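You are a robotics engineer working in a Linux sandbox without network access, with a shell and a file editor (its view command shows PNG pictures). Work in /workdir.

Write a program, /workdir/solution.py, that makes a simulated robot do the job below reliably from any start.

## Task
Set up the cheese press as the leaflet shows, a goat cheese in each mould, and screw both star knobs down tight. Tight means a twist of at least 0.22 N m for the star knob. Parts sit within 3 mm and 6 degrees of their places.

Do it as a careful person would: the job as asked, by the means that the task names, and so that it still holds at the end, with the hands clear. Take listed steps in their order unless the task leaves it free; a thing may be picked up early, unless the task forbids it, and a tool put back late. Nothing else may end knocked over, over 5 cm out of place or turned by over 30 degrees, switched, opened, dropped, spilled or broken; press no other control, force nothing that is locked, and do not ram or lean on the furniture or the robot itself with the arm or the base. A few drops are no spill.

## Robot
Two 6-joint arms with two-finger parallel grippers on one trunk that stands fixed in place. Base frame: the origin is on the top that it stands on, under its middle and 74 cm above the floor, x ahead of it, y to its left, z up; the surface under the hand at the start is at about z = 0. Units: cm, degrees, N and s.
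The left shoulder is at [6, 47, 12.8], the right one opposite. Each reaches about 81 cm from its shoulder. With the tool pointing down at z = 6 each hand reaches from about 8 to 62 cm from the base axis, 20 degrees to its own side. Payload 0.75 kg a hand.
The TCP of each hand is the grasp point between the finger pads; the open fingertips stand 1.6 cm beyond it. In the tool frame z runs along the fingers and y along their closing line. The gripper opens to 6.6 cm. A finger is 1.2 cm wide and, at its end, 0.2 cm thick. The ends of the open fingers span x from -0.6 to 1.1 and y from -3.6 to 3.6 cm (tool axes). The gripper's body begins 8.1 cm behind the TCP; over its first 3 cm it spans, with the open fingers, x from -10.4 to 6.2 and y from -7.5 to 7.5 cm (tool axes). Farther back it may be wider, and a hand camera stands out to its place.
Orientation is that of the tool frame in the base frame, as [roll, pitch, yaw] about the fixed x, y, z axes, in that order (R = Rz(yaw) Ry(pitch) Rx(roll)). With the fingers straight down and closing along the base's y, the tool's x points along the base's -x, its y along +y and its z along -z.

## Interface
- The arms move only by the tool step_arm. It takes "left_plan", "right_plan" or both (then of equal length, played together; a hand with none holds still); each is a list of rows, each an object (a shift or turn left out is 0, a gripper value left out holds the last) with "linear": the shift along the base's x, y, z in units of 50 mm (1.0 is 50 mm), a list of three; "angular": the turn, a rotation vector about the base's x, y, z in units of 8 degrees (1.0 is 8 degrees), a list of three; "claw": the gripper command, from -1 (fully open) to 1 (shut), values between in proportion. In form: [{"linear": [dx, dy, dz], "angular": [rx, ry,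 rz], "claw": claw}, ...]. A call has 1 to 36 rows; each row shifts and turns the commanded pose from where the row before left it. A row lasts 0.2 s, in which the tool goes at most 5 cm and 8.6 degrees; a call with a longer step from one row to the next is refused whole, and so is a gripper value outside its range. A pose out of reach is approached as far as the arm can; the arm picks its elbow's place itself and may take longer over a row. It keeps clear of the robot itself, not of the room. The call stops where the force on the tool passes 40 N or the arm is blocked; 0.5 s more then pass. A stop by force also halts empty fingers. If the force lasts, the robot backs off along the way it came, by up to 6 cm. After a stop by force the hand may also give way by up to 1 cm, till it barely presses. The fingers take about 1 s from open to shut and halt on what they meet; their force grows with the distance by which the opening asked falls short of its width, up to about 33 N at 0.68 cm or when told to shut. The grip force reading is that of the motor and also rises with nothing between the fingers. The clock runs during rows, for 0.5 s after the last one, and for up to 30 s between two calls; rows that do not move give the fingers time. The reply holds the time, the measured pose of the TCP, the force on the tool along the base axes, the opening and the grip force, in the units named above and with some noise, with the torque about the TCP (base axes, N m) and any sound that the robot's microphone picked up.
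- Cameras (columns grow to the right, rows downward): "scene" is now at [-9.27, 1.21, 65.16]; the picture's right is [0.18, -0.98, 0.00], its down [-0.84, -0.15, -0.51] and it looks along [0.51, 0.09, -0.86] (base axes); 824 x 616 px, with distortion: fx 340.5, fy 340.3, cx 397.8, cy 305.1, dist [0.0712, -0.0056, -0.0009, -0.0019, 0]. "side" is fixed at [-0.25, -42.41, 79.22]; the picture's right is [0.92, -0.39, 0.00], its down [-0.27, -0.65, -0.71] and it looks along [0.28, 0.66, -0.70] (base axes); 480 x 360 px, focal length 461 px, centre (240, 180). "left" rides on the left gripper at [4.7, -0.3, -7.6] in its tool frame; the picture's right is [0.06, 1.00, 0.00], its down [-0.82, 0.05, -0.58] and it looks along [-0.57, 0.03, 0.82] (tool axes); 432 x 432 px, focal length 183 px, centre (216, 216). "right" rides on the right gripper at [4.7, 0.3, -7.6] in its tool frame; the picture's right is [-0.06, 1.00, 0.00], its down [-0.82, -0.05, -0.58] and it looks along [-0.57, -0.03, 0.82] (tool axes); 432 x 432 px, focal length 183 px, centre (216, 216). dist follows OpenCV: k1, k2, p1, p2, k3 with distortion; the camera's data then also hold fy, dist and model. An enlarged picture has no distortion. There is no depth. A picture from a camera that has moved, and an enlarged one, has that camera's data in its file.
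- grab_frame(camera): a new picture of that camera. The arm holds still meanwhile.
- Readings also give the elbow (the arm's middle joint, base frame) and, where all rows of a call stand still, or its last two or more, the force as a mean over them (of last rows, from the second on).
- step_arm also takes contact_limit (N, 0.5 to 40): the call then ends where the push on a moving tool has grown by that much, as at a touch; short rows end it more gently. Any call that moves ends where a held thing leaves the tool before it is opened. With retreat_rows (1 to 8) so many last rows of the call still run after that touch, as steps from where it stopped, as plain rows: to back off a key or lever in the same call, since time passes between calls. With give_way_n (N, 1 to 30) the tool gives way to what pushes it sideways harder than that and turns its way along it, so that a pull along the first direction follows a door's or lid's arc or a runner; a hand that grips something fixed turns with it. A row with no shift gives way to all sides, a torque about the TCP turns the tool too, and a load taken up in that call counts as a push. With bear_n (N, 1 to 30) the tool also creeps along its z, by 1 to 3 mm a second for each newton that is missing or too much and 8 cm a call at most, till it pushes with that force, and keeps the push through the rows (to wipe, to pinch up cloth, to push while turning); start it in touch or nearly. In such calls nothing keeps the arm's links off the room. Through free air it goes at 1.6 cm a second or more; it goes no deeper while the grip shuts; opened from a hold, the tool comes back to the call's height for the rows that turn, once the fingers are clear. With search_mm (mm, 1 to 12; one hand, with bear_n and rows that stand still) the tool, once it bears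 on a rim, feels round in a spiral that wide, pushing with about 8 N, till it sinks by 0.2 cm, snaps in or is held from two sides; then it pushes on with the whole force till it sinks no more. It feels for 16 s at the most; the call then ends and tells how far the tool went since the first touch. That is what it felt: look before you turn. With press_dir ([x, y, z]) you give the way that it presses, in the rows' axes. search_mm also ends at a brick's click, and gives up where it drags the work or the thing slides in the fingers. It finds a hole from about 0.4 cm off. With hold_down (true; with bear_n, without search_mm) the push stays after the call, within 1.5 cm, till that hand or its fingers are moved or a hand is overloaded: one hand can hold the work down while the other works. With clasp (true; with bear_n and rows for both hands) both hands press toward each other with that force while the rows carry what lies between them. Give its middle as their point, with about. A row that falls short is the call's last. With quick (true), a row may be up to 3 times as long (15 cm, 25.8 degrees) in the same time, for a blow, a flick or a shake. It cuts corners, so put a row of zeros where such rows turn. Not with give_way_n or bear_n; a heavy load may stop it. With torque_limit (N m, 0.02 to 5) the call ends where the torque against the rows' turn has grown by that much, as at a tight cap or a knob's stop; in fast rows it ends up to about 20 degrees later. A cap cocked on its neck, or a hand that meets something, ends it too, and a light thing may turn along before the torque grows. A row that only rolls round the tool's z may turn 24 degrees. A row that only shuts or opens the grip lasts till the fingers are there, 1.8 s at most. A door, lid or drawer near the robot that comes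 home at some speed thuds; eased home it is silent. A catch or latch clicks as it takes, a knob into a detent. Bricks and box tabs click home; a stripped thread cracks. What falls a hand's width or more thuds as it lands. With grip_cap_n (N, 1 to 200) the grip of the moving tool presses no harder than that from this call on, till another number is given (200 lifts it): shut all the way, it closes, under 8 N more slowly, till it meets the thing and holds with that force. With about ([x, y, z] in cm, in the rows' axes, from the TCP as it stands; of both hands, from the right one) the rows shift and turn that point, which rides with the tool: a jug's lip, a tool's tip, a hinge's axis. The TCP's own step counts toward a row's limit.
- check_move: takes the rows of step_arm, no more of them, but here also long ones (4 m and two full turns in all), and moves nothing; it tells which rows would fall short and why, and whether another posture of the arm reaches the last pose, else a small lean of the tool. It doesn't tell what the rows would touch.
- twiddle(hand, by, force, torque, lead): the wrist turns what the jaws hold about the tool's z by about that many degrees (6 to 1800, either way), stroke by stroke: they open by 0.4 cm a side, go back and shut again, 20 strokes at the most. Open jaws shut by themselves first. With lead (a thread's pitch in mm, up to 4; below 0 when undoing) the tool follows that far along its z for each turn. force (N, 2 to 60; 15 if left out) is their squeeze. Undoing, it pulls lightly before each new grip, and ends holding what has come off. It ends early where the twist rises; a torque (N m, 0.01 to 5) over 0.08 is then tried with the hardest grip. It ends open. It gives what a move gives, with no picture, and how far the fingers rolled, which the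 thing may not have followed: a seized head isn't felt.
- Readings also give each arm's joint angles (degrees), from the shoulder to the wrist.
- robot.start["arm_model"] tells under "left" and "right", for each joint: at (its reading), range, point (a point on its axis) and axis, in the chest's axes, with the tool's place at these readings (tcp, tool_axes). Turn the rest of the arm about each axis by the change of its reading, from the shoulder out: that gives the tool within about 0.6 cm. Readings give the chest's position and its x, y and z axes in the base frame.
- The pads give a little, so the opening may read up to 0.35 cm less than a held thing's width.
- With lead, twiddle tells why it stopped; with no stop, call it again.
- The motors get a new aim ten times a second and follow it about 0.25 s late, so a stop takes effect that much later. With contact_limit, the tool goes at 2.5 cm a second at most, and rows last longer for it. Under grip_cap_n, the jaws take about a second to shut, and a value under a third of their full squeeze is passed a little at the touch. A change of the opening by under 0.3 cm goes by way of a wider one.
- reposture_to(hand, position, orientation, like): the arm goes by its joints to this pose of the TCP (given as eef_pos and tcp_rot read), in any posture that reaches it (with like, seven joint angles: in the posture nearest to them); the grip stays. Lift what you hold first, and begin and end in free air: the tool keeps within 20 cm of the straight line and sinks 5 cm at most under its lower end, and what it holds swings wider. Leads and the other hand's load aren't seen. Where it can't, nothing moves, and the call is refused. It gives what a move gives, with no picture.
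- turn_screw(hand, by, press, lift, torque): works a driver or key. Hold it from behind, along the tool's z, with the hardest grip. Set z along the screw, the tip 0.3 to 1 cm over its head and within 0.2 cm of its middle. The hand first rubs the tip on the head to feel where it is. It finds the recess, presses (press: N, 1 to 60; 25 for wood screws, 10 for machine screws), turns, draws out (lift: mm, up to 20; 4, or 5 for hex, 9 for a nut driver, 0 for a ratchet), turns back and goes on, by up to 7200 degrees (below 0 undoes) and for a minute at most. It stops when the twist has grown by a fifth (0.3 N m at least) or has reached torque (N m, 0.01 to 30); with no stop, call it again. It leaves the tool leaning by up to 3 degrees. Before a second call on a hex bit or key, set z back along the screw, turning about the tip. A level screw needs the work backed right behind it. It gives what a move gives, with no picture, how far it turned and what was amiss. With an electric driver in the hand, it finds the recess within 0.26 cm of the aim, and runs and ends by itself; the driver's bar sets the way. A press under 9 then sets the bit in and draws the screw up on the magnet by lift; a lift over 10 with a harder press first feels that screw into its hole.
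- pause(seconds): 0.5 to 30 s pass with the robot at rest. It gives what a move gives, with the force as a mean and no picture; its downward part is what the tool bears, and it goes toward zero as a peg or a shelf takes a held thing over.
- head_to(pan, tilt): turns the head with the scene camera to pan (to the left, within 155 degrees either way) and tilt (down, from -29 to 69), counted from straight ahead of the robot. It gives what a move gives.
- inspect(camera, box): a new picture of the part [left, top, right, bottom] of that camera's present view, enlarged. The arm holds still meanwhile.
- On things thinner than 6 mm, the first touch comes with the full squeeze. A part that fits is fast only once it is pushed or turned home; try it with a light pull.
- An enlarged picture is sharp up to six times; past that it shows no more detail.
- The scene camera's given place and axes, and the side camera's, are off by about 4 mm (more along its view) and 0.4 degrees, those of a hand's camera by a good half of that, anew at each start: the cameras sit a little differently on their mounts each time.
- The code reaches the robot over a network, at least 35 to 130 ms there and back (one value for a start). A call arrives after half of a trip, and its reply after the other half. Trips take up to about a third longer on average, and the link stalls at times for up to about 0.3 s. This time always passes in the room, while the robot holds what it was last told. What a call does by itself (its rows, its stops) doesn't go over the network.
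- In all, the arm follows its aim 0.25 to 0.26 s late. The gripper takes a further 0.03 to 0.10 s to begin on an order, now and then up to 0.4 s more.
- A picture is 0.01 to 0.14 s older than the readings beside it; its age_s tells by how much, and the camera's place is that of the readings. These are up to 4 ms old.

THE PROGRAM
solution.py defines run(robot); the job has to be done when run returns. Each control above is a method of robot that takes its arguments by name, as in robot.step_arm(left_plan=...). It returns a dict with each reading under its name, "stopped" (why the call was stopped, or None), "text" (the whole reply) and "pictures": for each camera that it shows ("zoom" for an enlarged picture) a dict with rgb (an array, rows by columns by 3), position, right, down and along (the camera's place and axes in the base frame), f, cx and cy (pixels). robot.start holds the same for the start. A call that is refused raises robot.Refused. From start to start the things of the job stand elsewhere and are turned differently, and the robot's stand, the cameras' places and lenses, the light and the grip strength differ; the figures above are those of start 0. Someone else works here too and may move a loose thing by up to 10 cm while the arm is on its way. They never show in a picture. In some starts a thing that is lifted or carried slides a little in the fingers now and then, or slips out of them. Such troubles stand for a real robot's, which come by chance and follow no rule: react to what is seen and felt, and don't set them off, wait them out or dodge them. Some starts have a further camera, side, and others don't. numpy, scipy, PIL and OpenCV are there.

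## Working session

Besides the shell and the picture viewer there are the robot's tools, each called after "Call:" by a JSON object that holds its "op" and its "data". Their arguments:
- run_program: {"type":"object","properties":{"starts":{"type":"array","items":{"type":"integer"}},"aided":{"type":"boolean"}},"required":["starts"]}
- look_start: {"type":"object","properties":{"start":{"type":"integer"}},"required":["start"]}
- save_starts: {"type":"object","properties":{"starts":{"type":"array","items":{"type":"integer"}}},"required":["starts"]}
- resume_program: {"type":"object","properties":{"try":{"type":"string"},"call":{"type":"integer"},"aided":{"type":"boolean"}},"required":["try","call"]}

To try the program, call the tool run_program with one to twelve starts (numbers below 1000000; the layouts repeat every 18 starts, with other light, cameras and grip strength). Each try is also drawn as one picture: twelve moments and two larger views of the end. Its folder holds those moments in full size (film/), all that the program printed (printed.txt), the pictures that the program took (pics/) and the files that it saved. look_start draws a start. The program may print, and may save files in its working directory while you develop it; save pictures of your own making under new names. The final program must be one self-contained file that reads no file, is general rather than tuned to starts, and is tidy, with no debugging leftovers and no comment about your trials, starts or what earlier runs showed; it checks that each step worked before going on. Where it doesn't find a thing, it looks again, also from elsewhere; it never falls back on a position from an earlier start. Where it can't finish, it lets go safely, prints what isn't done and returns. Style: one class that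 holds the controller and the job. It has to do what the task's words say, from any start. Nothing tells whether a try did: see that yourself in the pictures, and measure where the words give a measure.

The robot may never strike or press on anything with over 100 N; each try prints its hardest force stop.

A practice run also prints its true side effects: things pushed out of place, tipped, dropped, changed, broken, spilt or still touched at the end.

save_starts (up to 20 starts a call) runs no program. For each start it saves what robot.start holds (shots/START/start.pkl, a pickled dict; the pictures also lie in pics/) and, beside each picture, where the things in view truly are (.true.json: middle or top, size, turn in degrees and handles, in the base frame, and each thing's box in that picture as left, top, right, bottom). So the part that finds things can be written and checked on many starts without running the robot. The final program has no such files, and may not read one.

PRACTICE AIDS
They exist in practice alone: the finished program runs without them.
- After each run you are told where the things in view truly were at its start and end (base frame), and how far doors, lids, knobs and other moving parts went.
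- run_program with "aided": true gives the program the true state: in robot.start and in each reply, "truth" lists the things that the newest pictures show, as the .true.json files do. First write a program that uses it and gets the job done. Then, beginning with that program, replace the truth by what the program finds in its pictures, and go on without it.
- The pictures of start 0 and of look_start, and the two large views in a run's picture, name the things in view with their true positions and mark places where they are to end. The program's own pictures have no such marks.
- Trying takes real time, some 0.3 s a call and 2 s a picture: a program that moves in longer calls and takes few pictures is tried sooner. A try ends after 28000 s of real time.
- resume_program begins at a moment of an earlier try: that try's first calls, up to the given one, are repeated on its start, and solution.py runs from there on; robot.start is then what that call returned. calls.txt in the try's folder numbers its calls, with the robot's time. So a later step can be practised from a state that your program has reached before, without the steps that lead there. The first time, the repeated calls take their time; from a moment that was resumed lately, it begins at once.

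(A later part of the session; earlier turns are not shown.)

```bash
cd /workdir && sed -n 1,420p src/c_job.py
```

```text
# ---------------------------------------------------------------- the job

WANTED = dict(base=1, plate=1, bar=1, board=1, mould=3, cheese=3, follower=3, spring=2, knob=2, collar=4)
PARK = {'left': (30, 49, 28), 'right': (32, -40, 28)}
OVERVIEWS = {'left': [(28, 26, 25), (24, 36, 24), (34, 22, 24)], 'right': [(27, -10, 25), (22, -16, 25), (32, -16, 24)]}
HEAD_POSES = [(12, 56), (2, 61), (22, 51)]
MIDDLE_AIMS = [(30, 31, 3), (30, -3, 3)]
OUTER_AIMS = [(8, 20, 0), (8, -16, 0), (32, -30, 0), (50, 45, 0), (50, -15, 0)]
SEARCH_PLACES = [(32, -6, 4), (32, 12, 4), (22, 26, 4), (11, 10, 4), (14, -14, 4), (42, 28, 4), (30, 42, 4), (40, -18, 4)]
# Offsets along and across the press, and turns, with which a part is offered to its slot.
OFFERS = [(0, 0, 0), (0, 0, 0), (0, 0.13, 0), (0, -0.13, 0), (0.13, 0, 0.4), (-0.13, 0, -0.4)]
# Where a knob touches its rod, as a distance and a direction from the rod's middle: first on the rim, then ring by ring.
PROBES = [(0.45, 90), (0, 0), *((0.18, a) for a in (180, 120, 240, 0, 60, 300)), (0, 0), *((0.34, a) for a in range(0, 360, 33))]
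SWEEP, PITCH, TIGHT = 165, 0.125, 0.32
PATIENCE = 14


class Mishap(Exception):
    """A step didn't go as planned."""


def new_slot(kind, on, T, mouth=0.0, drop=0.1):
    """A place for a part, on another one or on the table. It is entered at the height mouth, and let go at drop."""
    return Record(kind=kind, on=on, T=T, mouth=mouth, drop=drop, part=None, turns=0.0, stops=0)


def new_slots():
    """The leaflet's steps in their order."""
    base = new_slot('base', None, pose())
    plate = new_slot('plate', base, pose((0, 0, 2.4)), 0.6)
    moulds = [new_slot('mould', plate, pose((k * POCKET_X, 0, 0.42)), 0.68) for k in (1, 0, -1)]
    slots = [base, plate] + moulds
    slots += [new_slot('cheese', mould, pose((0, 0, 0.4)), 5.2) for mould in moulds]
    slots += [new_slot('follower', mould, pose((0, 0, 4.2)), 1.4, 0.2) for mould in moulds]
    z = 11.0
    for kind, thickness in (('bar', 1.6), ('collar', 0.8), ('spring', 3.6), ('collar', 0.8)):
        slots += [new_slot(kind, base, pose((k * ROD_X, 0, z)), ROD_TOP - z) for k in ((0,) if kind == 'bar' else (1, -1))]
        z += thickness
    return slots + [new_slot('knob', base, pose((k * ROD_X, 0, ROD_TOP))) for k in (1, -1)]


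def seat_of(slot):
    return slot.on.part.T @ slot.T if slot.on else slot.T


def drop_for(slot, grip):
    """How far over its seat a part is let go: the fingertips stay clear of the seat, and of a mould's rim."""
    return max(slot.drop, 0.2 - fingertips(grip, slot.kind)[:, 2].min() + slot.mouth * (slot.kind == 'cheese'))


def rise_for(part, grip):
    """How far above its grip the hand is when the fingertips are just clear of the part."""
    points = part_points(part.kind)
    return put(part.T, points[np.abs(points[:, 0]) < 5])[:, 2].max() + 0.7 - fingertips(part.T @ grip, part.kind)[:, 2].min()


class CheesePress:
    """Moves the arms, keeps track of the parts and builds the press."""

    def __init__(self, robot):
        self.robot = robot
        self.arms = [new_arm(name, robot.start['arm_model'][name], robot.start['chest position']) for name in PARK]
        self.slots = new_slots()
        self.parts = []
        self.fixtures = [new_part('turret', pose((*arm.shoulder[:2], 0))) for arm in self.arms] + [new_part('trunk', pose())]
        self.head = self.head_doubt = None
        self.failures = []
        self.note(robot.start)

    # ------------------------------------------------------------ what is where

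    def standing(self):
        return [p for p in self.parts if p.state != 'held']

    def obstacles(self, but=()):
        return [p for p in self.standing() + self.fixtures if all(p is not other for other in but)]

    def press_parts(self):
        return [p for p in self.parts if p.state in ('anchor', 'set')]

    def missing(self):
        return {kind: n - sum(p.kind == kind for p in self.parts) for kind, n in WANTED.items()}

    def glimpsed(self, kind):
        """The stray parts of a kind that no hand has looked at closely."""
        return [p for p in self.parts if p.kind == kind and p.state == 'stray' and not p.checked]

    def forget(self, part):
        self.parts = [p for p in self.parts if p is not part]

    def open_slots(self):
        """The empty slots of the leaflet's present step."""
        for _, step in itertools.groupby(self.slots, lambda slot: slot.kind):
            empty = [slot for slot in step if not slot.part]
            if empty:
                return empty
        return []

    def left_to_do(self):
        return ([f'a {slot.kind} is not in its place' for slot in self.slots if not slot.part]
                + ['a knob is not tight' for slot in self.slots[-2:] if slot.stops < 2])

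    # ------------------------------------------------------------ moving

    def note(self, reply):
        """Takes over the readings of a reply."""
        for arm in self.arms:
            tool = pose(reply[arm.name + '_eef_pos'])
            tool[:3, :3] = Rotation.from_euler('xyz', reply[arm.name + '_tcp_rot'], degrees=True).as_matrix()
            rough = np.array(reply[arm.name + '_joint angles'])[JOINTS]
            fine = joints_for(arm, tool, rough, as_read=True)
            arm.q = rough if fine is None else fine
            arm.opening = reply[arm.name + '_opening']
            if arm.held and arm.opening < GRIPS[arm.held.kind][0] - 0.8:
                self.forget(arm.held)
                arm.held = None
            if arm.held:
                arm.held.T = true_pose(arm) @ inv(arm.grip)
        return reply

    def step(self, arm, rows, **options):
        """Plays rows; tells whether they ran to their end. Only a limit on the torque may stop them."""
        held = arm.held
        stopped = self.note(self.robot.step_arm(**{arm.name + '_plan': rows}, **options))['stopped']
        if stopped:
            arm.lead = play_of(arm, arm.q)[1]
        if held and not arm.held:
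            raise Mishap(f'the {held.kind} has slipped out of the fingers')
        if stopped and not ('torque_limit' in options and 'torque' in stopped):
            raise Mishap(f'the {arm.name} arm was stopped: {stopped}')
        return not stopped

    def play(self, arm, path):
        """Leads the arm through these joint readings; the commands allow for the joints' friction and sag.

        It gives by how much the joints stay behind beyond their friction.
        """
        half, sag = play_of(arm, arm.q)
        q, lead = arm.q, arm.lead
        last, rows = chain(arm, q + lead - sag)[0], []
        for target in path:
            half, sag = play_of(arm, target)
            q, lead = target, np.clip(np.clip(lead, -half, half) + (target - q) * half / 0.04, -half, half)
            aim = chain(arm, q + lead - sag)[0]
            way = gap(last, aim)
            n = int(max(norm(way[:3]) / 3.5, norm(way[3:]) / 8)) + 1
            rows += [{'linear': (way[:3] / 5 / n).tolist(), 'angular': (way[3:] / 8 / n).tolist()}] * n
            last = aim
        q0, lead0 = arm.q, arm.lead  # DBG
        for k in range(0, len(rows), 36):
            self.step(arm, rows[k:k + 36])
        self.record(arm, q0, lead0, q, lead, len(rows), False)  # DBG
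        lead = q + lead - arm.q
        arm.lead = np.clip(lead, -half, half)
        return lead - arm.lead

    def line(self, arm, goal):
        """The joint readings along the straight way to a pose, as far as the arm reaches."""
        start, path = true_pose(arm), [arm.q]
        way = gap(start, goal)
        n = int(max(norm(way[:3]) / 1.2, norm(way[3:]) / 6)) + 1
        for k in range(1, n + 1):
            q = joints_for(arm, moved(start, way * k / n), path[-1])
            if q is None:
                break
            path.append(q)
        return path[1:] or path

    def steer(self, arm, goal, within=0.15):
        """Goes straight to a pose, and corrects till the fingers, or what they hold, are that near their places."""
        points = np.array([(0, y * arm.opening / 2, TIP) for y in (-1, 1)])
        if arm.held:
            points = put(inv(arm.grip), rims(SHAPES[arm.held.kind][0]))
        for k in range(9):
            now = true_pose(arm)
            miss = max(np.linalg.norm((put(goal, points) - put(now, points)) * (1, 1, 0.5), axis=1).max(),
                       0.07 * norm(gap(now, goal)[3:]))
            if miss < within * (1 + 0.15 * k) or k == 8:
                break
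            self.play(arm, self.line(arm, goal))
        self.log('    steer', k, 'miss %.2f' % miss)  # DBG
        if miss > within + 0.4:
            raise Mishap(f'the {arm.name} hand does not get to its place')

    def lower(self, arm, goal, pace):
        """Lowers the hand in short steps to a pose, and eases off where something holds it up. It gives the height left."""
        left = true_pose(arm)[2, 3] - goal[2, 3]
        for z in np.linspace(left, 0, int(abs(left) / pace) + 2)[1:]:
            behind = 0
            for _ in range(2):
                behind += self.play(arm, self.line(arm, shifted(goal, (0, 0, z))))
                left = true_pose(arm)[2, 3] - goal[2, 3]
                self.log('      lower %.2f' % z, gap(shifted(goal, (0, 0, z)), true_pose(arm)), self.robot.last[arm.name + '_contact_force'])  # DBG
                if not 0.15 < left - z < 0.4:
                    break
            if left - z > 0.15:
                arm.lead += behind
                self.play(arm, [arm.q])
                break
        return left

    def rise(self, arm, by):
        self.play(arm, self.line(arm, shifted(true_pose(arm), (0, 0, by))))

    def route(self, arm, start, end):
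        """Joint readings that lead from start to end over all that lies between; None if the arm can't rise so far."""
        bulk = hand_points(arm.opening)
        if arm.held:
            bulk = np.vstack([bulk, put(inv(arm.grip), part_points(arm.held.kind))])
        postures = np.linspace(start, end, int((np.abs(end - start) / (3, 3, 3, 6, 6, 7)).max()) + 3)
        tools = [true_pose(arm, q) for q in postures]
        points = np.array([np.vstack([put(T, bulk), forearm(arm, q)]) for T, q in zip(tools, postures)])
        need = np.pad(lifts(points, self.obstacles(), 1.5), 1)
        heights = arch(np.max([need[:-2], need[1:-1], need[2:]], 0))
        up, down = (np.linspace(0, h, int(h / 1.5) + 2)[1:] if h else [] for h in heights[[0, -1]])
        stops = [(0, h) for h in up] + list(enumerate(heights)) + [(-1, heights[-1] - h) for h in [0, *down]]
        path = []
        for k, h in stops:
            path.append(joints_for(arm, shifted(tools[k], (0, 0, h)), postures[k]) if h else postures[k])
            if path[-1] is None:
                return None
        return path

    def travel(self, arm, goal):
        """Takes the hand through free air to a pose."""
        end = posture_at(arm, goal)
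        if end is None:
            raise Mishap(f'the {arm.name} arm is at the end of its reach')
        path = self.route(arm, arm.q, end)
        ends = [(true_pose(arm), arm.q), (goal, end)]
        for far, angle, (T, q) in itertools.product((7, 14), range(0, 360, 45), ends):
            if path:
                break
            via = joints_for(arm, shifted(T, put(pose(turn=(0, 0, angle)), (far, 0, 0))), q)
            legs = via is not None and (self.route(arm, arm.q, via), self.route(arm, via, end))
            path = legs and all(legs) and legs[0] + legs[1]
            self.log('    via', far, angle, bool(path))  # DBG
        if not path:
            raise Mishap(f'no way is free for the {arm.name} arm')
        self.play(arm, path)

    def park(self, arm):
        if norm(true_pose(arm)[:3, 3] - PARK[arm.name]) > 4:
            self.travel(arm, facing_down(PARK[arm.name], 0))

    def ready(self, arm):
        """Gets the other arm out of this one's way, and has this one learn its errors if it hasn't yet."""
        for other in self.arms:
            if other is not arm:
                self.park(other)
        if not arm.calibrated:
            self.calibrate(arm)

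    def set_gape(self, arm, opening):
        arm.shut = False
        self.step(arm, [{'claw': 1 - 2 * min(opening / OPEN, 1)}])

    def grab(self, arm, kind, force):
        """Shuts the fingers; tells whether they have met a thing as wide as this kind."""
        arm.shut = True
        self.step(arm, [{'claw': 1}] + [{}] * 3, grip_cap_n=force)
        self.log('  gripped', kind, arm.opening, self.robot.last[arm.name + '_finger_force'])  # DBG
        return -0.6 < arm.opening - GRIPS[kind][0] < 0.25

    # ------------------------------------------------------------ seeing with the head

    def picture(self, camera, middle, size):
        box = [round(float(m + side * s / 2)) for side in (-1, 1) for m, s in zip(middle, size)]
        return new_view(self.robot.inspect(camera=camera, box=box)['pictures']['zoom'])

    def head_views(self, aims, zoom=2.9):
        """Enlarged pictures around these places, without what the arms and the leaflet cover."""
        size = np.array(self.head.free.shape[::-1])
        half = size / zoom / 2
        views = [self.picture('scene', np.clip(project(self.head, aim), half, size - half), 2 * half) for aim in aims]
        for view in views:
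            view.T = self.head.T
            cover(view, clouds_of(self.fixtures))
            for arm in self.arms:
                mask_arm(view, arm)
        return views

    def find_press(self):
        """Finds the leaflet, the base and the parts, and corrects the pose of the head's camera by them."""
        for arm in self.arms:
            self.park(arm)
        for pan, tilt in HEAD_POSES:
            self.note(self.robot.head_to(pan=pan, tilt=tilt))
            self.head = new_view(self.robot.grab_frame(camera='scene')['pictures']['scene'])
            views = self.head_views(MIDDLE_AIMS)
            sheet = find_leaflet(views)
            leaflet = new_part('leaflet', upright(sheet.T, sheet.T[:3, 3]))
            for view in views if sheet.score > 0.5 else ():
                cover(view, clouds_of([leaflet]))
            parts = find_parts(views, WANTED, [], 0.45)
            base = next((p for p in parts if p.kind == 'base'), None)
            if base:
                break
        else:
            raise Mishap('the base is not to be seen')
        foot = project(views[0], leaflet.T[:3, 3])
        for reaches in ((7, 5, 4), (3, 2)):
            fit(views, [(p, on_table(p.kind, 0.5)) for p in parts], parts, spread((0, 0, 0.6), (0.4, 0.4, 0)), reaches)
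        self.head.T, self.head_doubt = views[0].T, spread(0.3, 0.25)
        leaflet.T[:3, 3] = on_level(views[0], foot, 0)
        if sheet.score <= 0.5:
            leaflet.T[0, 3] = max(put(p.T, part_points(p.kind))[:, 0].max() for p in parts) + 1.3
        base.T = pose(base.T[:3, 3], (0, 0, wrap(yaw_of(base.T) + 90, 180) - 90))
        base.state, self.slots[0].part, self.parts = 'anchor', base, parts
        self.fixtures.append(leaflet)
        self.log('leaflet', leaflet.T[:2, 3], round(sheet.score, 2))  # DBG
        self.track_press(self.press_views(ROD_TOP))
        self.survey()

    def press_views(self, top):
        """Close views of both ends of the press, up to this height."""
        return self.head_views(put(self.slots[0].part.T, [(k * 0.8 * ROD_X, 0, top / 2 + 1) for k in (-1, 1)]), 5)

    def track_press(self, views):
        """Follows the press, which may slide on the table, and refines the pose of the head's camera by it."""
        base, press = self.slots[0].part, self.press_parts()

        def carry(motion):
            for part in press:
                part.T = motion @ part.T
        before, eye = base.T, self.head.T  # DBG
        motion, match = search(views, press, self.parts, (1.5, 1.5, 0, 0, 0, 6), base.T[:3, 3], 1500, 3)
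        if match < 0.3:
            for found in find_parts(views, {'base': 1}, [], 0.45):
                turn = wrap(yaw_of(found.T) - yaw_of(base.T), 180)
                motion = pose(found.T[:3, 3], (0, 0, turn)) @ pose(-base.T[:3, 3])
        carry(motion)
        start = base.T
        doubt = fit(views, [(base, on_table('base', 0.2))], self.parts, self.head_doubt, (6, 4, 3, 2))[0]
        motion, base.T = base.T @ inv(start), start
        self.log('   press', gap(before, motion @ start), gap(eye, views[0].T), round(match, 2), round(base.score, 2))  # DBG
        if base.score < 0.3:
            raise Mishap('the base is not to be seen')
        carry(motion)
        self.head.T, self.head_doubt = views[0].T, doubt + spread(0.01, 0.01)
        self.draw(views, press)  # DBG

    def survey(self):
        """Takes stock with the head's camera: follows the press and the parts, and looks for those that are gone."""
        for arm in self.arms:
            self.park(arm)
        views = self.head_views(MIDDLE_AIMS)
        self.track_press(views)
        for part in [p for p in self.parts if p.state in ('loose', 'stray')]:
            seen = new_part(part.kind, part.T)
            doubt = on_table(part.kind, 0.3) if part.state == 'loose' else spread(0.1, 1)
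            fit(views, [(seen, doubt)], [seen if p is part else p for p in self.parts], reaches=(5, 4, 3, 2))
            if seen.shown > 15 and seen.score < (0.4 if part.kind == 'board' or part.checked else 0.55):
                self.log('   gone', part.kind, part.T[:3, 3], round(seen.score, 2))  # DBG
                self.forget(part)
            elif seen.shown > 15 and part.state == 'loose':
                part.T, part.score = seen.T, seen.score
        self.find_missing(views, GRIPS)
        self.log('survey', {k: n for k, n in self.missing().items() if n}, ' '.join('%s(%.1f,%.1f):%.2f' % (p.kind[:3] + '?' * (p.state == 'stray'), *p.T[:2, 3], p.score) for p in self.parts if p.state != 'set'))  # DBG
        self.draw(views, self.parts)  # DBG

    def find_missing(self, views, kinds, hints=()):
        """Adds the missing parts of these kinds that the views show, standing or lying in any way."""
        self.parts += find_parts(views, {k: n for k, n in self.missing().items() if k in (*kinds, 'board')}, self.standing(), 0.72)
        for kind in kinds:
            seats = [shifted(seat_of(s), (0, 0, z)) for s in self.open_slots() if s.kind == kind for z in (0, s.mouth)]
            while self.missing()[kind]:
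                part, merit = find_stray(views, kind, self.standing(), [*hints, *seats])
                self.log('   stray', kind, round(merit, 2), *([middle_of(part), part.T[:3, 2]] if part else []))  # DBG
                if merit < 0.68:
                    break
                self.parts.append(part)

    def look_from_head(self, arm):
        """Corrects the hand's pose by how the head's camera shows the long part that it holds over the press."""
        part = arm.held
        views = self.press_views(part.T[2, 3])
        self.track_press(views)
        arm.doubt[14:, 14:] += spread(0.12, 0.25)
        expected = expect(arm, inv(arm.grip))
        part.T = expected.T
        part.T = search(views, [part], self.parts, (0.9, 0.9, 0, 0, 0, 2), part.T[:3, 3], 1500, 2)[0] @ part.T
        off = np.r_[np.zeros(6), gap(expected.T, part.T)]
        doubt = fit(views, [(part, expected.doubt)], self.parts, reaches=(7, 5, 3, 2), off=off)[1]
        self.log('   head', gap(expected.T, part.T), round(part.score, 2), round(part.shown))  # DBG
        self.draw(views, [part])  # DBG
        if part.score > 0.45:
            learn(arm, expected, part.T, doubt)
        part.T = true_pose(arm) @ inv(arm.grip)

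    # ------------------------------------------------------------ seeing with a hand

    def hand_views(self, arm, aim=None):
        """The hand camera's whole picture and an enlarged part around the aim, with the tool's frame as their world."""
        views = [self.picture(arm.name, (216, 216), (432, 432))]
        if arm.mount is None:
            arm.mount = inv(chain(arm, arm.q)[0]) @ views[0].T
        views[0].T = arm.mount
        if aim is not None:
            middle = np.clip(project(views[0], put(inv(true_pose(arm)), aim)), 80, 352)
            views.append(self.picture(arm.name, middle, (160, 160)))
            views[1].T = arm.mount
        return views

    def calibrate(self, arm):
        """Learns from the open fingers where the camera sits, and from the parts below where the hand is."""
        self.set_gape(arm, OPEN)
        for place in OVERVIEWS[arm.name]:
            self.travel(arm, facing_down(place, -40 if arm.name == 'left' else 50))
            view, = self.hand_views(arm)
            fingers, trials = new_part('fingers', pose(turn=(90, 0, 0))), []
            for step in itertools.product((-0.4, 0.4), (-0.3, 0.3), (-0.4, 0.4)):
                view.T = shifted(arm.mount, step)
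                view.T = inv(search([view], [fingers], [], (0.45, 0.35, 0.45, 0, 0, 0), np.zeros(3), leads=2)[0]) @ view.T
                fit([view], [(fingers, FIXED)], camera=spread(0.2, 0))
                trials.append((fingers.score, view.T))
            score, mount = max(trials, key=lambda trial: trial[0])
            self.log('mount', arm.name, gap(arm.mount, mount), round(score, 2))  # DBG
```

```bash
cd /workdir && sed -n 420,700p src/c_job.py
```

```text
            self.log('mount', arm.name, gap(arm.mount, mount), round(score, 2))  # DBG
            if score > 0.7:
                arm.mount = mount
                self.look(arm)
            if arm.calibrated:
                return
        raise Mishap(f'the {arm.name} camera does not show the fingers and the parts clearly')

    def look_in_hand(self, arm, aim=None):
        """Corrects the held part's place in the fingers. It gives the views, without what the hand and the part cover."""
        views = self.hand_views(arm, aim)
        for view in views:
            mask_hand(view, arm.opening)
        if not arm.held:
            return views
        best = None
        for reach in (None, (0.7, 0, 1.2, 0, 8, 0), (1.4, 0, 1.6, 0, 30, 0)):
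            part = new_part(arm.held.kind, inv(arm.grip))
            if reach:
                part.T = search(views[:1], [part], [part], reach, np.array([PAD_X, 0, 1]), 2000, 4)[0] @ part.T
            fit(views, [(part, spread((0.2, 0.05, 0.2), (0.7, 3, 0.5)))], [part])
            if not best or part.score > best.score + 0.08:
                best = part
            if reach and best.score > 0.6:
                break
        self.log('    in hand', gap(inv(arm.grip), best.T), round(best.score, 2), round(best.shown))  # DBG
        self.draw(views, [best])  # DBG
        if best.score > 0.5:
            arm.grip = inv(best.T)
            arm.held.T = true_pose(arm) @ best.T
        if best.score < 0.6:
            self.step(arm, [{}] * 3)
        for view in views:
            cover(view, clouds_of([new_part(best.kind, inv(arm.grip))]))
        return views

    def place_camera(self, view, expected, marks, wide):
        """Fits the view's camera to the parts that it shows; gives the share of the outlines found, and the pose."""
        view.T, others = expected.T, self.standing()
        reach = (0, 0, 0, 8, 8, 8) if wide else (0.9, 0.9, 0.6, 0, 0, 0)
        view.T = inv(search([view], marks, others, reach, view.T[:3, 3], 4000 if wide else 800, 3)[0]) @ view.T
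        fit([view], [(p, FIXED) for p in marks], others, expected.doubt, (7, 5, 4, 3)[not wide:], gap(expected.T, view.T))
        return share_found(marks), view.T

    def look(self, arm, focus=None, aim=None):
        """Looks with the hand's camera: corrects the hand's pose, the held part's and those of the parts near by."""
        views = self.look_in_hand(arm, aim)
        expected, others = expect(arm, arm.mount), self.standing()
        view, marks = views[0], []
        view.T = expected.T
        for part in others:
            part.score = part.shown = 0.0
            near = norm(part.T[:3, 3] - view.T[:3, 3]) < 22 + 12 * np.abs(SHAPES[part.kind][0].rim).max()
            if part is not focus and part.state != 'stray' and near and len(outline(view, part, others).P) > 5:
                marks.append(part)
        firm = marks + [focus] * bool(focus and focus.state != 'stray')
        trials = [self.place_camera(view, expected, firm, not arm.calibrated)]
        if trials[0][0] < 0.45 and len(firm) > 2:
            trials.append(self.place_camera(view, expected, firm, arm.calibrated))
        camera = max(trials, key=lambda trial: trial[0])[1]
        for view in views:
            view.T = camera
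        before = [(p, p.T) for p in marks + [focus] * bool(focus)]
        doubts = [(p, on_table(p.kind, {'loose': 0.12, 'set': 0.03, 'anchor': 0}[p.state])) for p in marks]
        if focus and focus.state == 'stray':
            fit_freely(views, focus, others, 0.5)
            doubts.append((focus, spread(0.2, 2)))
        elif focus:
            settle_on(views[:1], focus, others, 1.0 if focus.state == 'loose' else 0.2, 4)
            doubts.append((focus, on_table(focus.kind, 0.3)))
        doubt = fit(views, doubts, others, expected.doubt, (4, 3, 2), gap(expected.T, camera))[0]
        trusted = share_found(firm) > (0.3 if arm.calibrated else 0.5) or bool(focus and focus.score > 0.7)
        self.log('   look' if trusted else '   NOLOOK', arm.name, gap(expected.T @ inv(arm.mount), views[0].T @ inv(arm.mount)), [round(t[0], 2) for t in trials], *[gap(T, p.T) for p, T in before if p is focus], ' '.join('%s%s:%.2f' % ('*' * (p is focus), p.kind[:3], p.score) for p, _ in before[::-1] if p.shown > 10))  # DBG
        self.draw(views, [p for p, _ in before])  # DBG
        for part, T in before:
            if not trusted or part.score < 0.45 or (part is not focus and norm((T - camera)[:2, 3]) > 16):
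                part.T = T
        if trusted:
            learn(arm, expected, views[0].T, doubt)
            arm.calibrated = True
        if arm.held:
            arm.held.T = true_pose(arm) @ inv(arm.grip)
        return views

    def hover(self, place):
        """Takes the hand that has the easiest way there over a place, and gives its arm; None if neither gets there."""
        ways = []
        for arm, turn, lean in itertools.product(self.arms, range(-90, 91, 30), (0, 20, 35)):
            x, y, _ = place - arm.shoulder
            tool = facing_down(place, np.degrees(np.arctan2(y, x)) + turn) @ pose(turn=(0, -lean, 0)) @ pose((0, 0, -7))
            rise = lifts(put(tool, hand_points(OPEN))[None], self.obstacles(), 1.5)[0]
            tool = shifted(tool, (0, 0, rise))
            ways.append((strain(arm, tool, 2) + rise / 3 + (lean / 20) ** 2, arm, tool))
        for cost, arm, tool in sorted(ways, key=lambda way: way[0]):
            if cost < 99 and posture_at(arm, tool) is not None:
                self.ready(arm)
                self.set_gape(arm, OPEN)
                self.travel(arm, tool)
                return arm
        return None

    def examine(self, arm, part):
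        """Tells from a close look whether a stray part sits in an open slot, stands on the table or lies otherwise."""
        views = self.look(arm, part, put(part.T, (0, 0, 0.7 * height(part.kind))))
        if part.kind in REVERSIBLE and part.T[2, 2] < 0:
            part.T = overturned(part)
        others = [p for p in self.standing() if p is not part]
        marks = [(p, FIXED) for p in others if p.shown and p.score > 0.5]
        ground = new_part(part.kind, upright(part.T, part.T[:3, 3]))
        stand(ground, others)
        places = [(slot, seat_of(slot)) for slot in self.open_slots() if slot.kind == part.kind and part.kind != 'knob']
        for slot, seat in places + [(None, ground.T)]:
            if norm((part.T - seat)[:3, 3] * (1, 1, 0.6)) > 1.5 or tilt_of(part.T) > 30:
                continue
            trials = [new_part(part.kind, T) for T in (seat, upright(part.T, (*part.T[:2, 3], seat[2, 3])))]
            for trial in trials:
                fit([Record(**vars(view)) for view in views], [(trial, on_table(part.kind, 0.15))] + marks,
                    others + [trial], spread(0.2, 0.3), (5, 4, 3, 2))
            trial = max(trials, key=lambda p: p.score)
            share = 0.7 if not slot else 0.5 if slot.mouth > 0.7 else 0.85
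            self.log('  examine', part.kind, bool(slot), 'free %.2f dz %.2f tilt %.1f' % (part.score, part.T[2, 3] - seat[2, 3], tilt_of(part.T)), 'seated %.2f' % trial.score, (trial.T - seat)[:2, 3])  # DBG
            if trial.score > share * max(part.score, 0.6) and norm((trial.T - seat)[:2, 3]) < 0.6:
                part.T, part.state = trial.T, 'set' if slot else 'loose'
                if slot:
                    slot.part = part
                return
        if part.score < 0.45:
            self.forget(part)
            raise Mishap(f'the {part.kind} is not where it was expected')
        part.checked = True

    def seek_at(self, kind, place, hint=None):
        """Looks from above a place, with a hand, for missing parts of a kind; the hint is what the head saw there."""
        arm = self.hover(place)
        self.forget(hint)
        if arm:
            views = self.look(arm)
            cover(views[0], clouds_of(self.fixtures))
            self.find_missing(views, [kind], [hint.T] if hint else [])

    def seek(self, kind):
        """Looks for a part that is missing or was only glimpsed: where that was, in the open slots, and all around."""
        for hint in self.glimpsed(kind):
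            self.seek_at(kind, middle_of(hint), hint)
        for slot in self.open_slots():
            if self.missing()[kind]:
                self.seek_at(kind, put(seat_of(slot), (0, 0, height(kind))))
        if self.missing()[kind]:
            for arm in self.arms:
                self.park(arm)
            self.find_missing(self.head_views(OUTER_AIMS), [kind])
        for place in np.array(SEARCH_PLACES, float):
            if self.missing()[kind]:
                self.seek_at(kind, place)
        for part in self.glimpsed(kind):
            arm = self.hover(middle_of(part))
            if arm:
                self.examine(arm, part)
        if self.missing()[kind] or self.glimpsed(kind):
            raise Mishap(f'a {kind} is not to be found')

    # ------------------------------------------------------------ choosing a way

    def stance(self, arm, kind, T, grip, rises, but):
        """The cost and the pose of the best way to face a part at T with this grip; the hand must also reach above it."""
        level = 0 if kind in SYMMETRY else np.degrees(np.arctan2(T[2, 1], T[2, 0]))
        facings = [T @ pose(turn=(0, 0, level + a)) for a in range(0, 360, SYMMETRY.get(kind, 15))]
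        facings = [F for F in facings if tilt_of(F @ grip) > 130 and abs((F @ grip)[2, 1]) < 0.45]
        tools = [F @ grip for F in facings]
        costs = np.array([strain(arm, tool, rises[-1]) + (max(148 - tilt_of(tool), 0) / 9) ** 2 for tool in tools])
        near = [p for p in self.obstacles(but) if beside(p, T[:3, 3])[0].min() < 24]
        if (costs < 99).any():
            hand = hand_points(gape_for(kind))
            points = np.array([put(tool, hand) for tool in tools]) + (0, 0, rises[0])
            room = clearances(points, near)
            costs += (np.maximum(2 - room, 0) ** 2).sum(0) + 99 * (room.min(0) < 0.28) + 99 * (points[..., 2].min(1) < 0)
            for failed in self.failures:
                costs += [3 * (norm(gap(failed, tool) / (3, 3, 3, 6, 6, 6)) < 1) for tool in tools]
        for k in np.argsort(costs):
            if costs[k] < 99:
                postures = [posture_at(arm, shifted(tools[k], (0, 0, z))) for z in rises]
                if all(q is not None for q in postures) and not lifts(forearm(arm, postures[0])[None], near, 0.3)[0]:
                    return costs[k], facings[k]
        return np.inf, T

    def stance_at(self, arm, slot, grip):
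        """The cost and the pose of the best way to set a part that is held with this grip into the slot."""
        seat, kind = seat_of(slot), slot.kind
        tip = np.eye(4) if slot.on else tipped(kind, grip)
        but = [p for p in self.parts if p.kind == kind and p.state == 'stray' and not arm.held]
        but += [slot.on.part] if slot.on and kind == 'cheese' else []
        cost, facing = self.stance(arm, kind, seat, tip @ grip, (drop_for(slot, grip), slot.mouth + 3.5), but)
        if slot.on and kind == 'knob':
            return np.inf if askew(grip) else cost, pose(seat[:3, 3], (0, 0, straight_yaw(arm, seat[:3, 3]) + 0.8 * SWEEP))
        return cost, facing @ tip

    def choose(self, parts, slot):
        """The easiest way to bring one of the parts to the slot."""
        best = Record(cost=np.inf)
        poses = [(p, p.T) for p in parts] + [(p, overturned(p)) for p in parts if p.kind in REVERSIBLE and tilt_of(p.T) > 60]
        grips = grips_for(slot.kind, not slot.on, any(tilt_of(p.T) > 15 for p in parts))
        for arm, (cost, grip) in itertools.product(self.arms, grips):
            if cost < best.cost:
                cost += self.stance_at(arm, slot, grip)[0]
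            for part, T in poses:
                if cost < best.cost:
                    more, facing = self.stance(arm, part.kind, T, grip, (0, height(part.kind) / 2 + 4), [part])
                    if cost + more < best.cost:
                        best = Record(cost=cost + more, arm=arm, slot=slot, part=part, facing=facing, grip=grip)
        return best

    def free_spots(self, kind, arms, near):
        """Slots on the bare table: first those with much room, in easy reach of these arms and near a place."""
        length, width = SHAPES[kind][0].half or (0, SHAPES[kind][0].r)
        turns = [pose(turn=(0, 0, yaw)) for yaw in range(0, 180, 30 if length else 180)]
        spine = np.outer(np.linspace(-length, length, int(length) + 1), (1, 0, 0))
        places = TABLE[::6, ::6].reshape(-1, 3)
        points = places[:, None, None] + np.array([put(T, spine) for T in turns])
        room = np.min([beside(p, points)[0].min((0, 3)) for p in self.obstacles()], 0) - width
        far = np.max([np.linalg.norm((places - arm.shoulder)[:, :2], axis=1) for arm in arms], 0)
        remote = 0.3 * np.maximum(far - 53, 0) + np.maximum(15 - np.linalg.norm(places, axis=1), 0)
        remote += 0.04 * np.linalg.norm((places - near)[:, :2], axis=1)
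        costs = np.maximum(5 - room, 0) + 99 * (room < 1.2) + remote[:, None]
        for _ in range(10):
            k, turn = np.unravel_index(costs.argmin(), costs.shape)
            if costs[k, turn] < 99:
                yield new_slot(kind, None, shifted(turns[turn], places[k]), 0, 0.03)
            costs[np.linalg.norm(places - places[k], axis=1) < 4] = 99

    def plan(self, slot):
        """The next move toward filling a slot: straight there, or to a free spot from where the way is easier."""
        for state in ('stray', 'loose'):
            parts = [p for p in self.parts if p.kind == slot.kind and p.state == state]
            if parts:
                break
        best = self.choose(parts, slot)
        handicap = 2 if state == 'loose' and slot.kind not in LONG else 8
        for spot in self.free_spots(slot.kind, self.arms, parts[0].T[:3, 3]) if best.cost > handicap + 3 else ():
            way = self.choose(parts, spot)
            if way.cost + handicap < best.cost:
                way.cost = max(way.cost, self.choose([new_part(slot.kind, spot.T)], slot).cost) + handicap
                best = min(best, way, key=lambda way: way.cost)
            if best.cost < handicap + 3:
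                break
        if best.cost == np.inf:
            for part in parts:
                part.checked = False
            raise Mishap(f'no {slot.kind} can be brought to its place')
        self.log('plan', slot.kind, state, best.arm.name, 'cost %.1f' % best.cost, best.facing[:2, 3], 'yaw %.0f' % yaw_of(best.facing), best.grip[:3, 2], '' if best.slot.on else best.slot.T[:2, 3])  # DBG
        return best

    # ------------------------------------------------------------ handling

    def pick(self, arm, part, grip):
        kind, rise, expected = part.kind, rise_for(part, grip), middle_of(part)
        self.failures.append(part.T @ grip)
        self.travel(arm, shifted(part.T @ grip, (0, 0, rise + 3)))
        self.set_gape(arm, gape_for(kind))
        for z, aim in ((rise + 3, None), (rise, expected)):
            self.steer(arm, shifted(part.T @ grip, (0, 0, z)), 0.7 if aim is None else 0.2)
            self.look(arm, part, aim)
            if part.score < (0.7 if kind in LONG and part.state == 'loose' else 0.5) or norm(middle_of(part) - expected) > 0.9:
                part.state, part.checked = 'stray', False
                self.failures.pop()
                raise Mishap(f'the {kind} is not where it was')
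        part.T = shifted(part.T, (0, 0, max(-lowest(part), 0)))
        self.steer(arm, shifted(part.T @ grip, (0, 0, rise)), 0.08)
        if self.lower(arm, part.T @ grip, 0.6) > 0.3:
            raise Mishap(f'the fingers did not get down beside the {kind}')
        self.steer(arm, part.T @ grip, 0.1)
        off = put(inv(part.T @ grip), true_pose(arm)[:3, 3])
        if not self.grab(arm, kind, SQUEEZE[kind]):
            raise Mishap(f'the fingers did not close on the {kind}')
        self.failures.pop()
        arm.held, arm.grip, part.state = part, grip @ pose(off * (1, 0, 1)), 'held'
        self.rise(arm, 2.5)
        self.look_in_hand(arm, middle_of(part))

    def sink(self, arm, goal, pace):
        """Lowers the held part to a pose. It gives the height that its foot has left, also where it gave in the fingers."""
        self.lower(arm, goal @ arm.grip, pace)
```

```bash
cd /workdir && sed -n 700,949p src/c_job.py
```

```text
        self.lower(arm, goal @ arm.grip, pace)
        self.look_in_hand(arm, middle_of(arm.held))
        solid = SHAPES[arm.held.kind][0]
        foot = np.c_[solid.rim * (1, bool(solid.r)), np.zeros(len(solid.rim))]
        return (put(arm.held.T, foot) - put(goal, foot))[:, 2].max()

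    def put_down(self, arm, slot):
        """Brings the held part over the slot and lowers it in; a knob stays over its rod."""
        kind, grip = slot.kind, arm.grip
        cost, facing = self.stance_at(arm, slot, grip)
        if cost == np.inf:
            raise Mishap(f'there is no room to set the {kind} down')
        turn = inv(seat_of(slot)) @ facing

        def part_at(z, offer=(0, 0, 0)):
            return seat_of(slot) @ pose((*offer[:2], z), (0, 0, offer[2])) @ turn
        self.travel(arm, part_at(slot.mouth + 3.5) @ arm.grip)
        self.look(arm)
        for offer in OFFERS:
            self.steer(arm, part_at(slot.mouth + 3.3) @ arm.grip, 0.2 if kind in LONG else 0.12)
            self.look(arm, aim=None if kind in LONG else put(seat_of(slot), (0, 0, slot.mouth + 1.5)))
            if slot.on and (norm(gap(grip, arm.grip)[3:]) > 7 or (kind == 'knob' and askew(arm.grip))):
                raise Mishap(f'the {kind} has turned in the fingers')
            if slot.on and kind in LONG:
                self.look_from_head(arm)
                self.steer(arm, part_at(slot.mouth + 0.7) @ arm.grip, 0.15)
                self.look_from_head(arm)
            elif slot.on and share_found(self.press_parts()) < 0.35:
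                raise Mishap('the press is not where it was')
            elif slot.on and kind == 'knob':
                return
            self.steer(arm, part_at(slot.mouth + 0.35, offer) @ arm.grip, 0.05)
            z, pace = slot.mouth - 0.8, 0.25
            while True:
                end = drop_for(slot, arm.grip)
                left = self.sink(arm, part_at(max(z, end), offer), pace)
                self.log('  sunk' if left <= 0.33 else '  BLOCKED', kind, offer, 'z %.1f left %.2f' % (max(z, end), left))  # DBG
                if left > 0.33 or z <= end:
                    break
                z, pace = z - 2.4, 0.6
            if left <= 0.33 or not slot.on or max(z, end) + left < min(slot.mouth - 0.5, end + 0.9):
                return
            self.rise(arm, slot.mouth + 1.5 - max(z, end))
        raise Mishap(f'the {kind} did not go into its place')

    def release(self, arm, slot):
        """Lets go of the held part in a slot, and checks that it sits there."""
        part, seat = arm.held, seat_of(slot)
        arm.held, part.state, part.checked = None, 'stray', False
        self.set_gape(arm, gape_for(part.kind))
        part.T = upright(part.T, (*part.T[:2, 3], seat[2, 3]))
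        top = seat[2, 3] + max(height(part.kind), slot.mouth)
        self.rise(arm, top + 2.8 - fingertips(true_pose(arm), part.kind)[:, 2].min())
        self.examine(arm, part)
        if part.state == 'stray':
            raise Mishap(f'the {part.kind} does not sit in its place')

    def lay_aside(self, arm):
        """Sets the held part on a free spot of the table."""
        spots = self.free_spots(arm.held.kind, [arm], arm.held.T[:3, 3])
        ways = [(*self.stance_at(arm, spot, arm.grip), spot) for spot in spots]
        if not ways:
            raise Mishap(f'there is no room to set the {arm.held.kind} down')
        _, (_, facing, spot) = min(enumerate(ways), key=lambda pair: pair[1][0] + 0.3 * pair[0])
        self.log('lay aside', spot.kind, spot.T[:2, 3], ['%.1f' % way[0] for way in ways])  # DBG
        try:
            self.put_down(arm, spot)
        except Mishap:
            self.failures.append(facing @ arm.grip)
            raise
        self.release(arm, spot)

    def fill(self, slot):
        """Does the next move toward filling the slot."""
        if self.glimpsed(slot.kind) or self.missing()[slot.kind]:
            self.seek(slot.kind)
            return
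        way = self.plan(slot)
        self.ready(way.arm)
        way.part.T = way.facing
        self.pick(way.arm, way.part, way.grip)
        self.trouble(way)  # DBG
        self.put_down(way.arm, way.slot)
        if way.slot.on and slot.kind == 'knob':
            self.start_thread(way.arm, slot)
            return
        self.release(way.arm, way.slot)
        if way.slot.on and slot.kind == 'bar':
            self.survey()

    # ------------------------------------------------------------ the knobs

    def roll(self, arm, end, pace=23, **options):
        """Rolls the wrist alone toward the end of its clockwise (1) or anticlockwise (-1) sweep; tells whether it went freely."""
        axis = chain(arm, arm.q + arm.lead - play_of(arm, arm.q)[1])[1][5]
        by = -np.sign(axis[2]) * end * SWEEP - arm.q[5]
        n = int(abs(by) / pace) + 1
        before = true_pose(arm)  # DBG
        free = self.step(arm, [{'angular': (axis * by / n / 8).tolist()}] * min(n, 36), **options)
        self.log('    roll', arm.name, 'by %.0f to %.1f' % (by, arm.q[5]), (true_pose(arm) - before)[:3, 3], true_pose(arm)[:3, 2], self.robot.last[arm.name + '_contact_force'], self.robot.last[arm.name + '_torque'], arm.opening)  # DBG
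        return free

    def knob_grip(self, arm, knob):
        """The hand's pose on the knob that is nearest to its present one."""
        facing = yaw_of(true_pose(arm) @ inv(grip_of('knob', 0)))
        return pose(knob.T[:3, 3], (0, 0, facing + wrap(yaw_of(knob.T) - facing, 60))) @ grip_of('knob', 0)

    def screw(self, arm, slot, knob, pace):
        """Turns the knob in the fingers by one sweep of the wrist, or till it is tight; tells whether it went freely."""
        start, yaw = arm.q[5], yaw_of(knob.T)
        free = self.roll(arm, 1, pace, torque_limit=TIGHT)
        angle = abs(arm.q[5] - start)
        slot.turns += angle / 360
        slot.T[2, 3] = ROD_TOP - min(slot.turns, 7) * PITCH
        knob.T = pose((*knob.T[:2, 3], slot.T[2, 3]), (0, 0, yaw - angle))
        return free

    def take_knob(self, arm, slot):
        """Grips a knob on its rod."""
        self.steer(arm, self.knob_grip(arm, slot.part), 0.1)
        if not self.grab(arm, 'knob', 33):
            if arm.opening < 2:
                self.forget(slot.part)
                slot.part, slot.turns, slot.stops, slot.T[2, 3] = None, 0.0, 0, ROD_TOP
            raise Mishap('the fingers did not close on the knob')

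    def wind_back(self, arm, knob):
        """Opens the fingers around a knob, rolls back for the next sweep and looks where the knob is."""
        self.set_gape(arm, gape_for('knob'))
        self.roll(arm, -0.8)
        self.look(arm, knob, middle_of(knob))

    def find_thread(self, arm, slot):
        """Touches the rod with the held knob at place after place, till it sinks in and stays down as it is turned."""
        knob, heights, rim = arm.held, [], ROD_TOP + 0.2
        facing = upright(knob.T, (*seat_of(slot)[:2, 3], 0))
        for far, angle in PROBES:
            goal = shifted(facing, put(pose(turn=(0, 0, yaw_of(facing) + angle)), (far, 0, rim))) @ arm.grip
            self.steer(arm, shifted(goal, (0, 0, 0.4)), 0.05)
            self.lower(arm, shifted(goal, (0, 0, -0.7)), 0.2)
            heights.append(knob.T[2, 3])
            self.log('  probe', arm.name, far, angle, put(inv(facing), knob.T[:3, 3]) - (0, 0, ROD_TOP), 'rim %.2f' % (rim - ROD_TOP))  # DBG
            if len(heights) > 1 and heights[-1] < rim - 0.17:
                free = self.roll(arm, 1, 12, torque_limit=TIGHT)
                self.look_in_hand(arm, middle_of(knob))
                self.log('  turned', free, 'depth %.2f' % (rim - knob.T[2, 3]))  # DBG
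                if free and knob.T[2, 3] < rim - 0.2:
                    return
                self.roll(arm, -1)
            rim = np.median(heights[-3:])
            self.rise(arm, rim + 0.4 - knob.T[2, 3])
        raise Mishap('the knob does not take the thread')

    def start_thread(self, arm, slot):
        """Screws the held knob on till the thread holds it."""
        knob = arm.held
        self.find_thread(arm, slot)
        knob.T = upright(knob.T, seat_of(slot)[:3, 3] - (0, 0, PITCH))
        arm.held, knob.state, slot.part, slot.turns = None, 'set', knob, 1.8 * SWEEP / 360
        self.wind_back(arm, knob)
        self.take_knob(arm, slot)
        self.screw(arm, slot, knob, 23)
        self.wind_back(arm, knob)
        self.rise(arm, 3)

    def tighten(self):
        """Screws both knobs down by turns. Each hand holds its knob while the other turns, so the press stays put."""
        pairs = list(zip(self.arms, sorted(self.slots[-2:], key=lambda slot: -seat_of(slot)[1, 3])))
        for arm, slot in pairs:
            knob = slot.part
            facing = pose(knob.T[:3, 3], (0, 0, straight_yaw(arm, knob.T[:3, 3]) + 0.8 * SWEEP))
            self.travel(arm, shifted(facing @ grip_of('knob', 0), (0, 0, 3)))
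            self.wind_back(arm, knob)
            self.steer(arm, shifted(self.knob_grip(arm, knob), (0, 0, 2)), 0.1)
        while any(slot.stops < 2 for _, slot in pairs):
            self.checkpoint('tighten')  # DBG
            for arm, slot in pairs:
                self.take_knob(arm, slot)
            for arm, slot in pairs:
                if slot.stops < 2:
                    free = self.screw(arm, slot, slot.part, 3 if slot.stops else 12 if slot.turns > 4.7 else 23)
                    slot.stops = 0 if free or slot.turns < 4 else slot.stops + 1
                    self.log('  knob', arm.name, 'turns %.2f' % slot.turns, slot.stops)  # DBG
                    if slot.turns > 12 or not (free or slot.stops):
                        raise Mishap('a knob does not come tight')
            for arm, _ in pairs:
                self.set_gape(arm, gape_for('knob'))
            for arm, slot in pairs:
                if any(slot.stops < 2 for _, slot in pairs):
                    self.wind_back(arm, slot.part)

    # ------------------------------------------------------------ the whole

    def get_clear(self):
        """Lets go of what is gripped but not carried, and lifts the hands straight off their work."""
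        self.note(self.robot.pause(seconds=2))
        for arm in self.arms:
            if arm.shut and not arm.held:
                self.set_gape(arm, arm.opening + 1.4)
        for arm in self.arms:
            if norm(true_pose(arm)[:3, 3] - PARK[arm.name]) > 4:
                self.rise(arm, np.clip(ROD_TOP + 5 - true_pose(arm)[2, 3], 3, 7))

    def advance(self, troubled):
        """Does the next piece of the job; after a mishap, it first empties the hands and takes stock."""
        if troubled:
            self.withdraw()
        if not self.parts:
            self.find_press()
        elif troubled:
            self.survey()
        self.checkpoint((self.open_slots() or [Record(kind='tighten')])[0].kind)  # DBG
        if self.open_slots():
            self.fill(self.open_slots()[0])
        else:
            self.tighten()

    def withdraw(self):
        """Sets down what a hand still holds, and takes both hands clear."""
        self.get_clear()
        for arm in self.arms:
            if arm.held:
                self.lay_aside(arm)
        for arm in self.arms:
            self.park(arm)

    def attempt(self, action, *arguments):
        """Tells whether an action went through without a mishap."""
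        try:
            action(*arguments)
        except (Mishap, self.robot.Refused) as mishap:
            self.log('MISHAP', mishap)  # DBG
            print(f'Trouble: {mishap}.')
            return False
        return True

    def work(self):
        fewest, idle, fine = np.inf, 0, True
        while self.left_to_do() and idle < PATIENCE:
            fine = self.attempt(self.advance, not fine)
            idle = 0 if len(self.left_to_do()) < fewest else idle + 1
            fewest = min(fewest, len(self.left_to_do()))
        if not any(self.attempt(self.withdraw) for _ in range(3)):
            print('Not done: the hands are not clear.')
        for item in self.left_to_do():
            print(f'Not done: {item}.')


def run(robot):
    CheesePress(robot).work()
```

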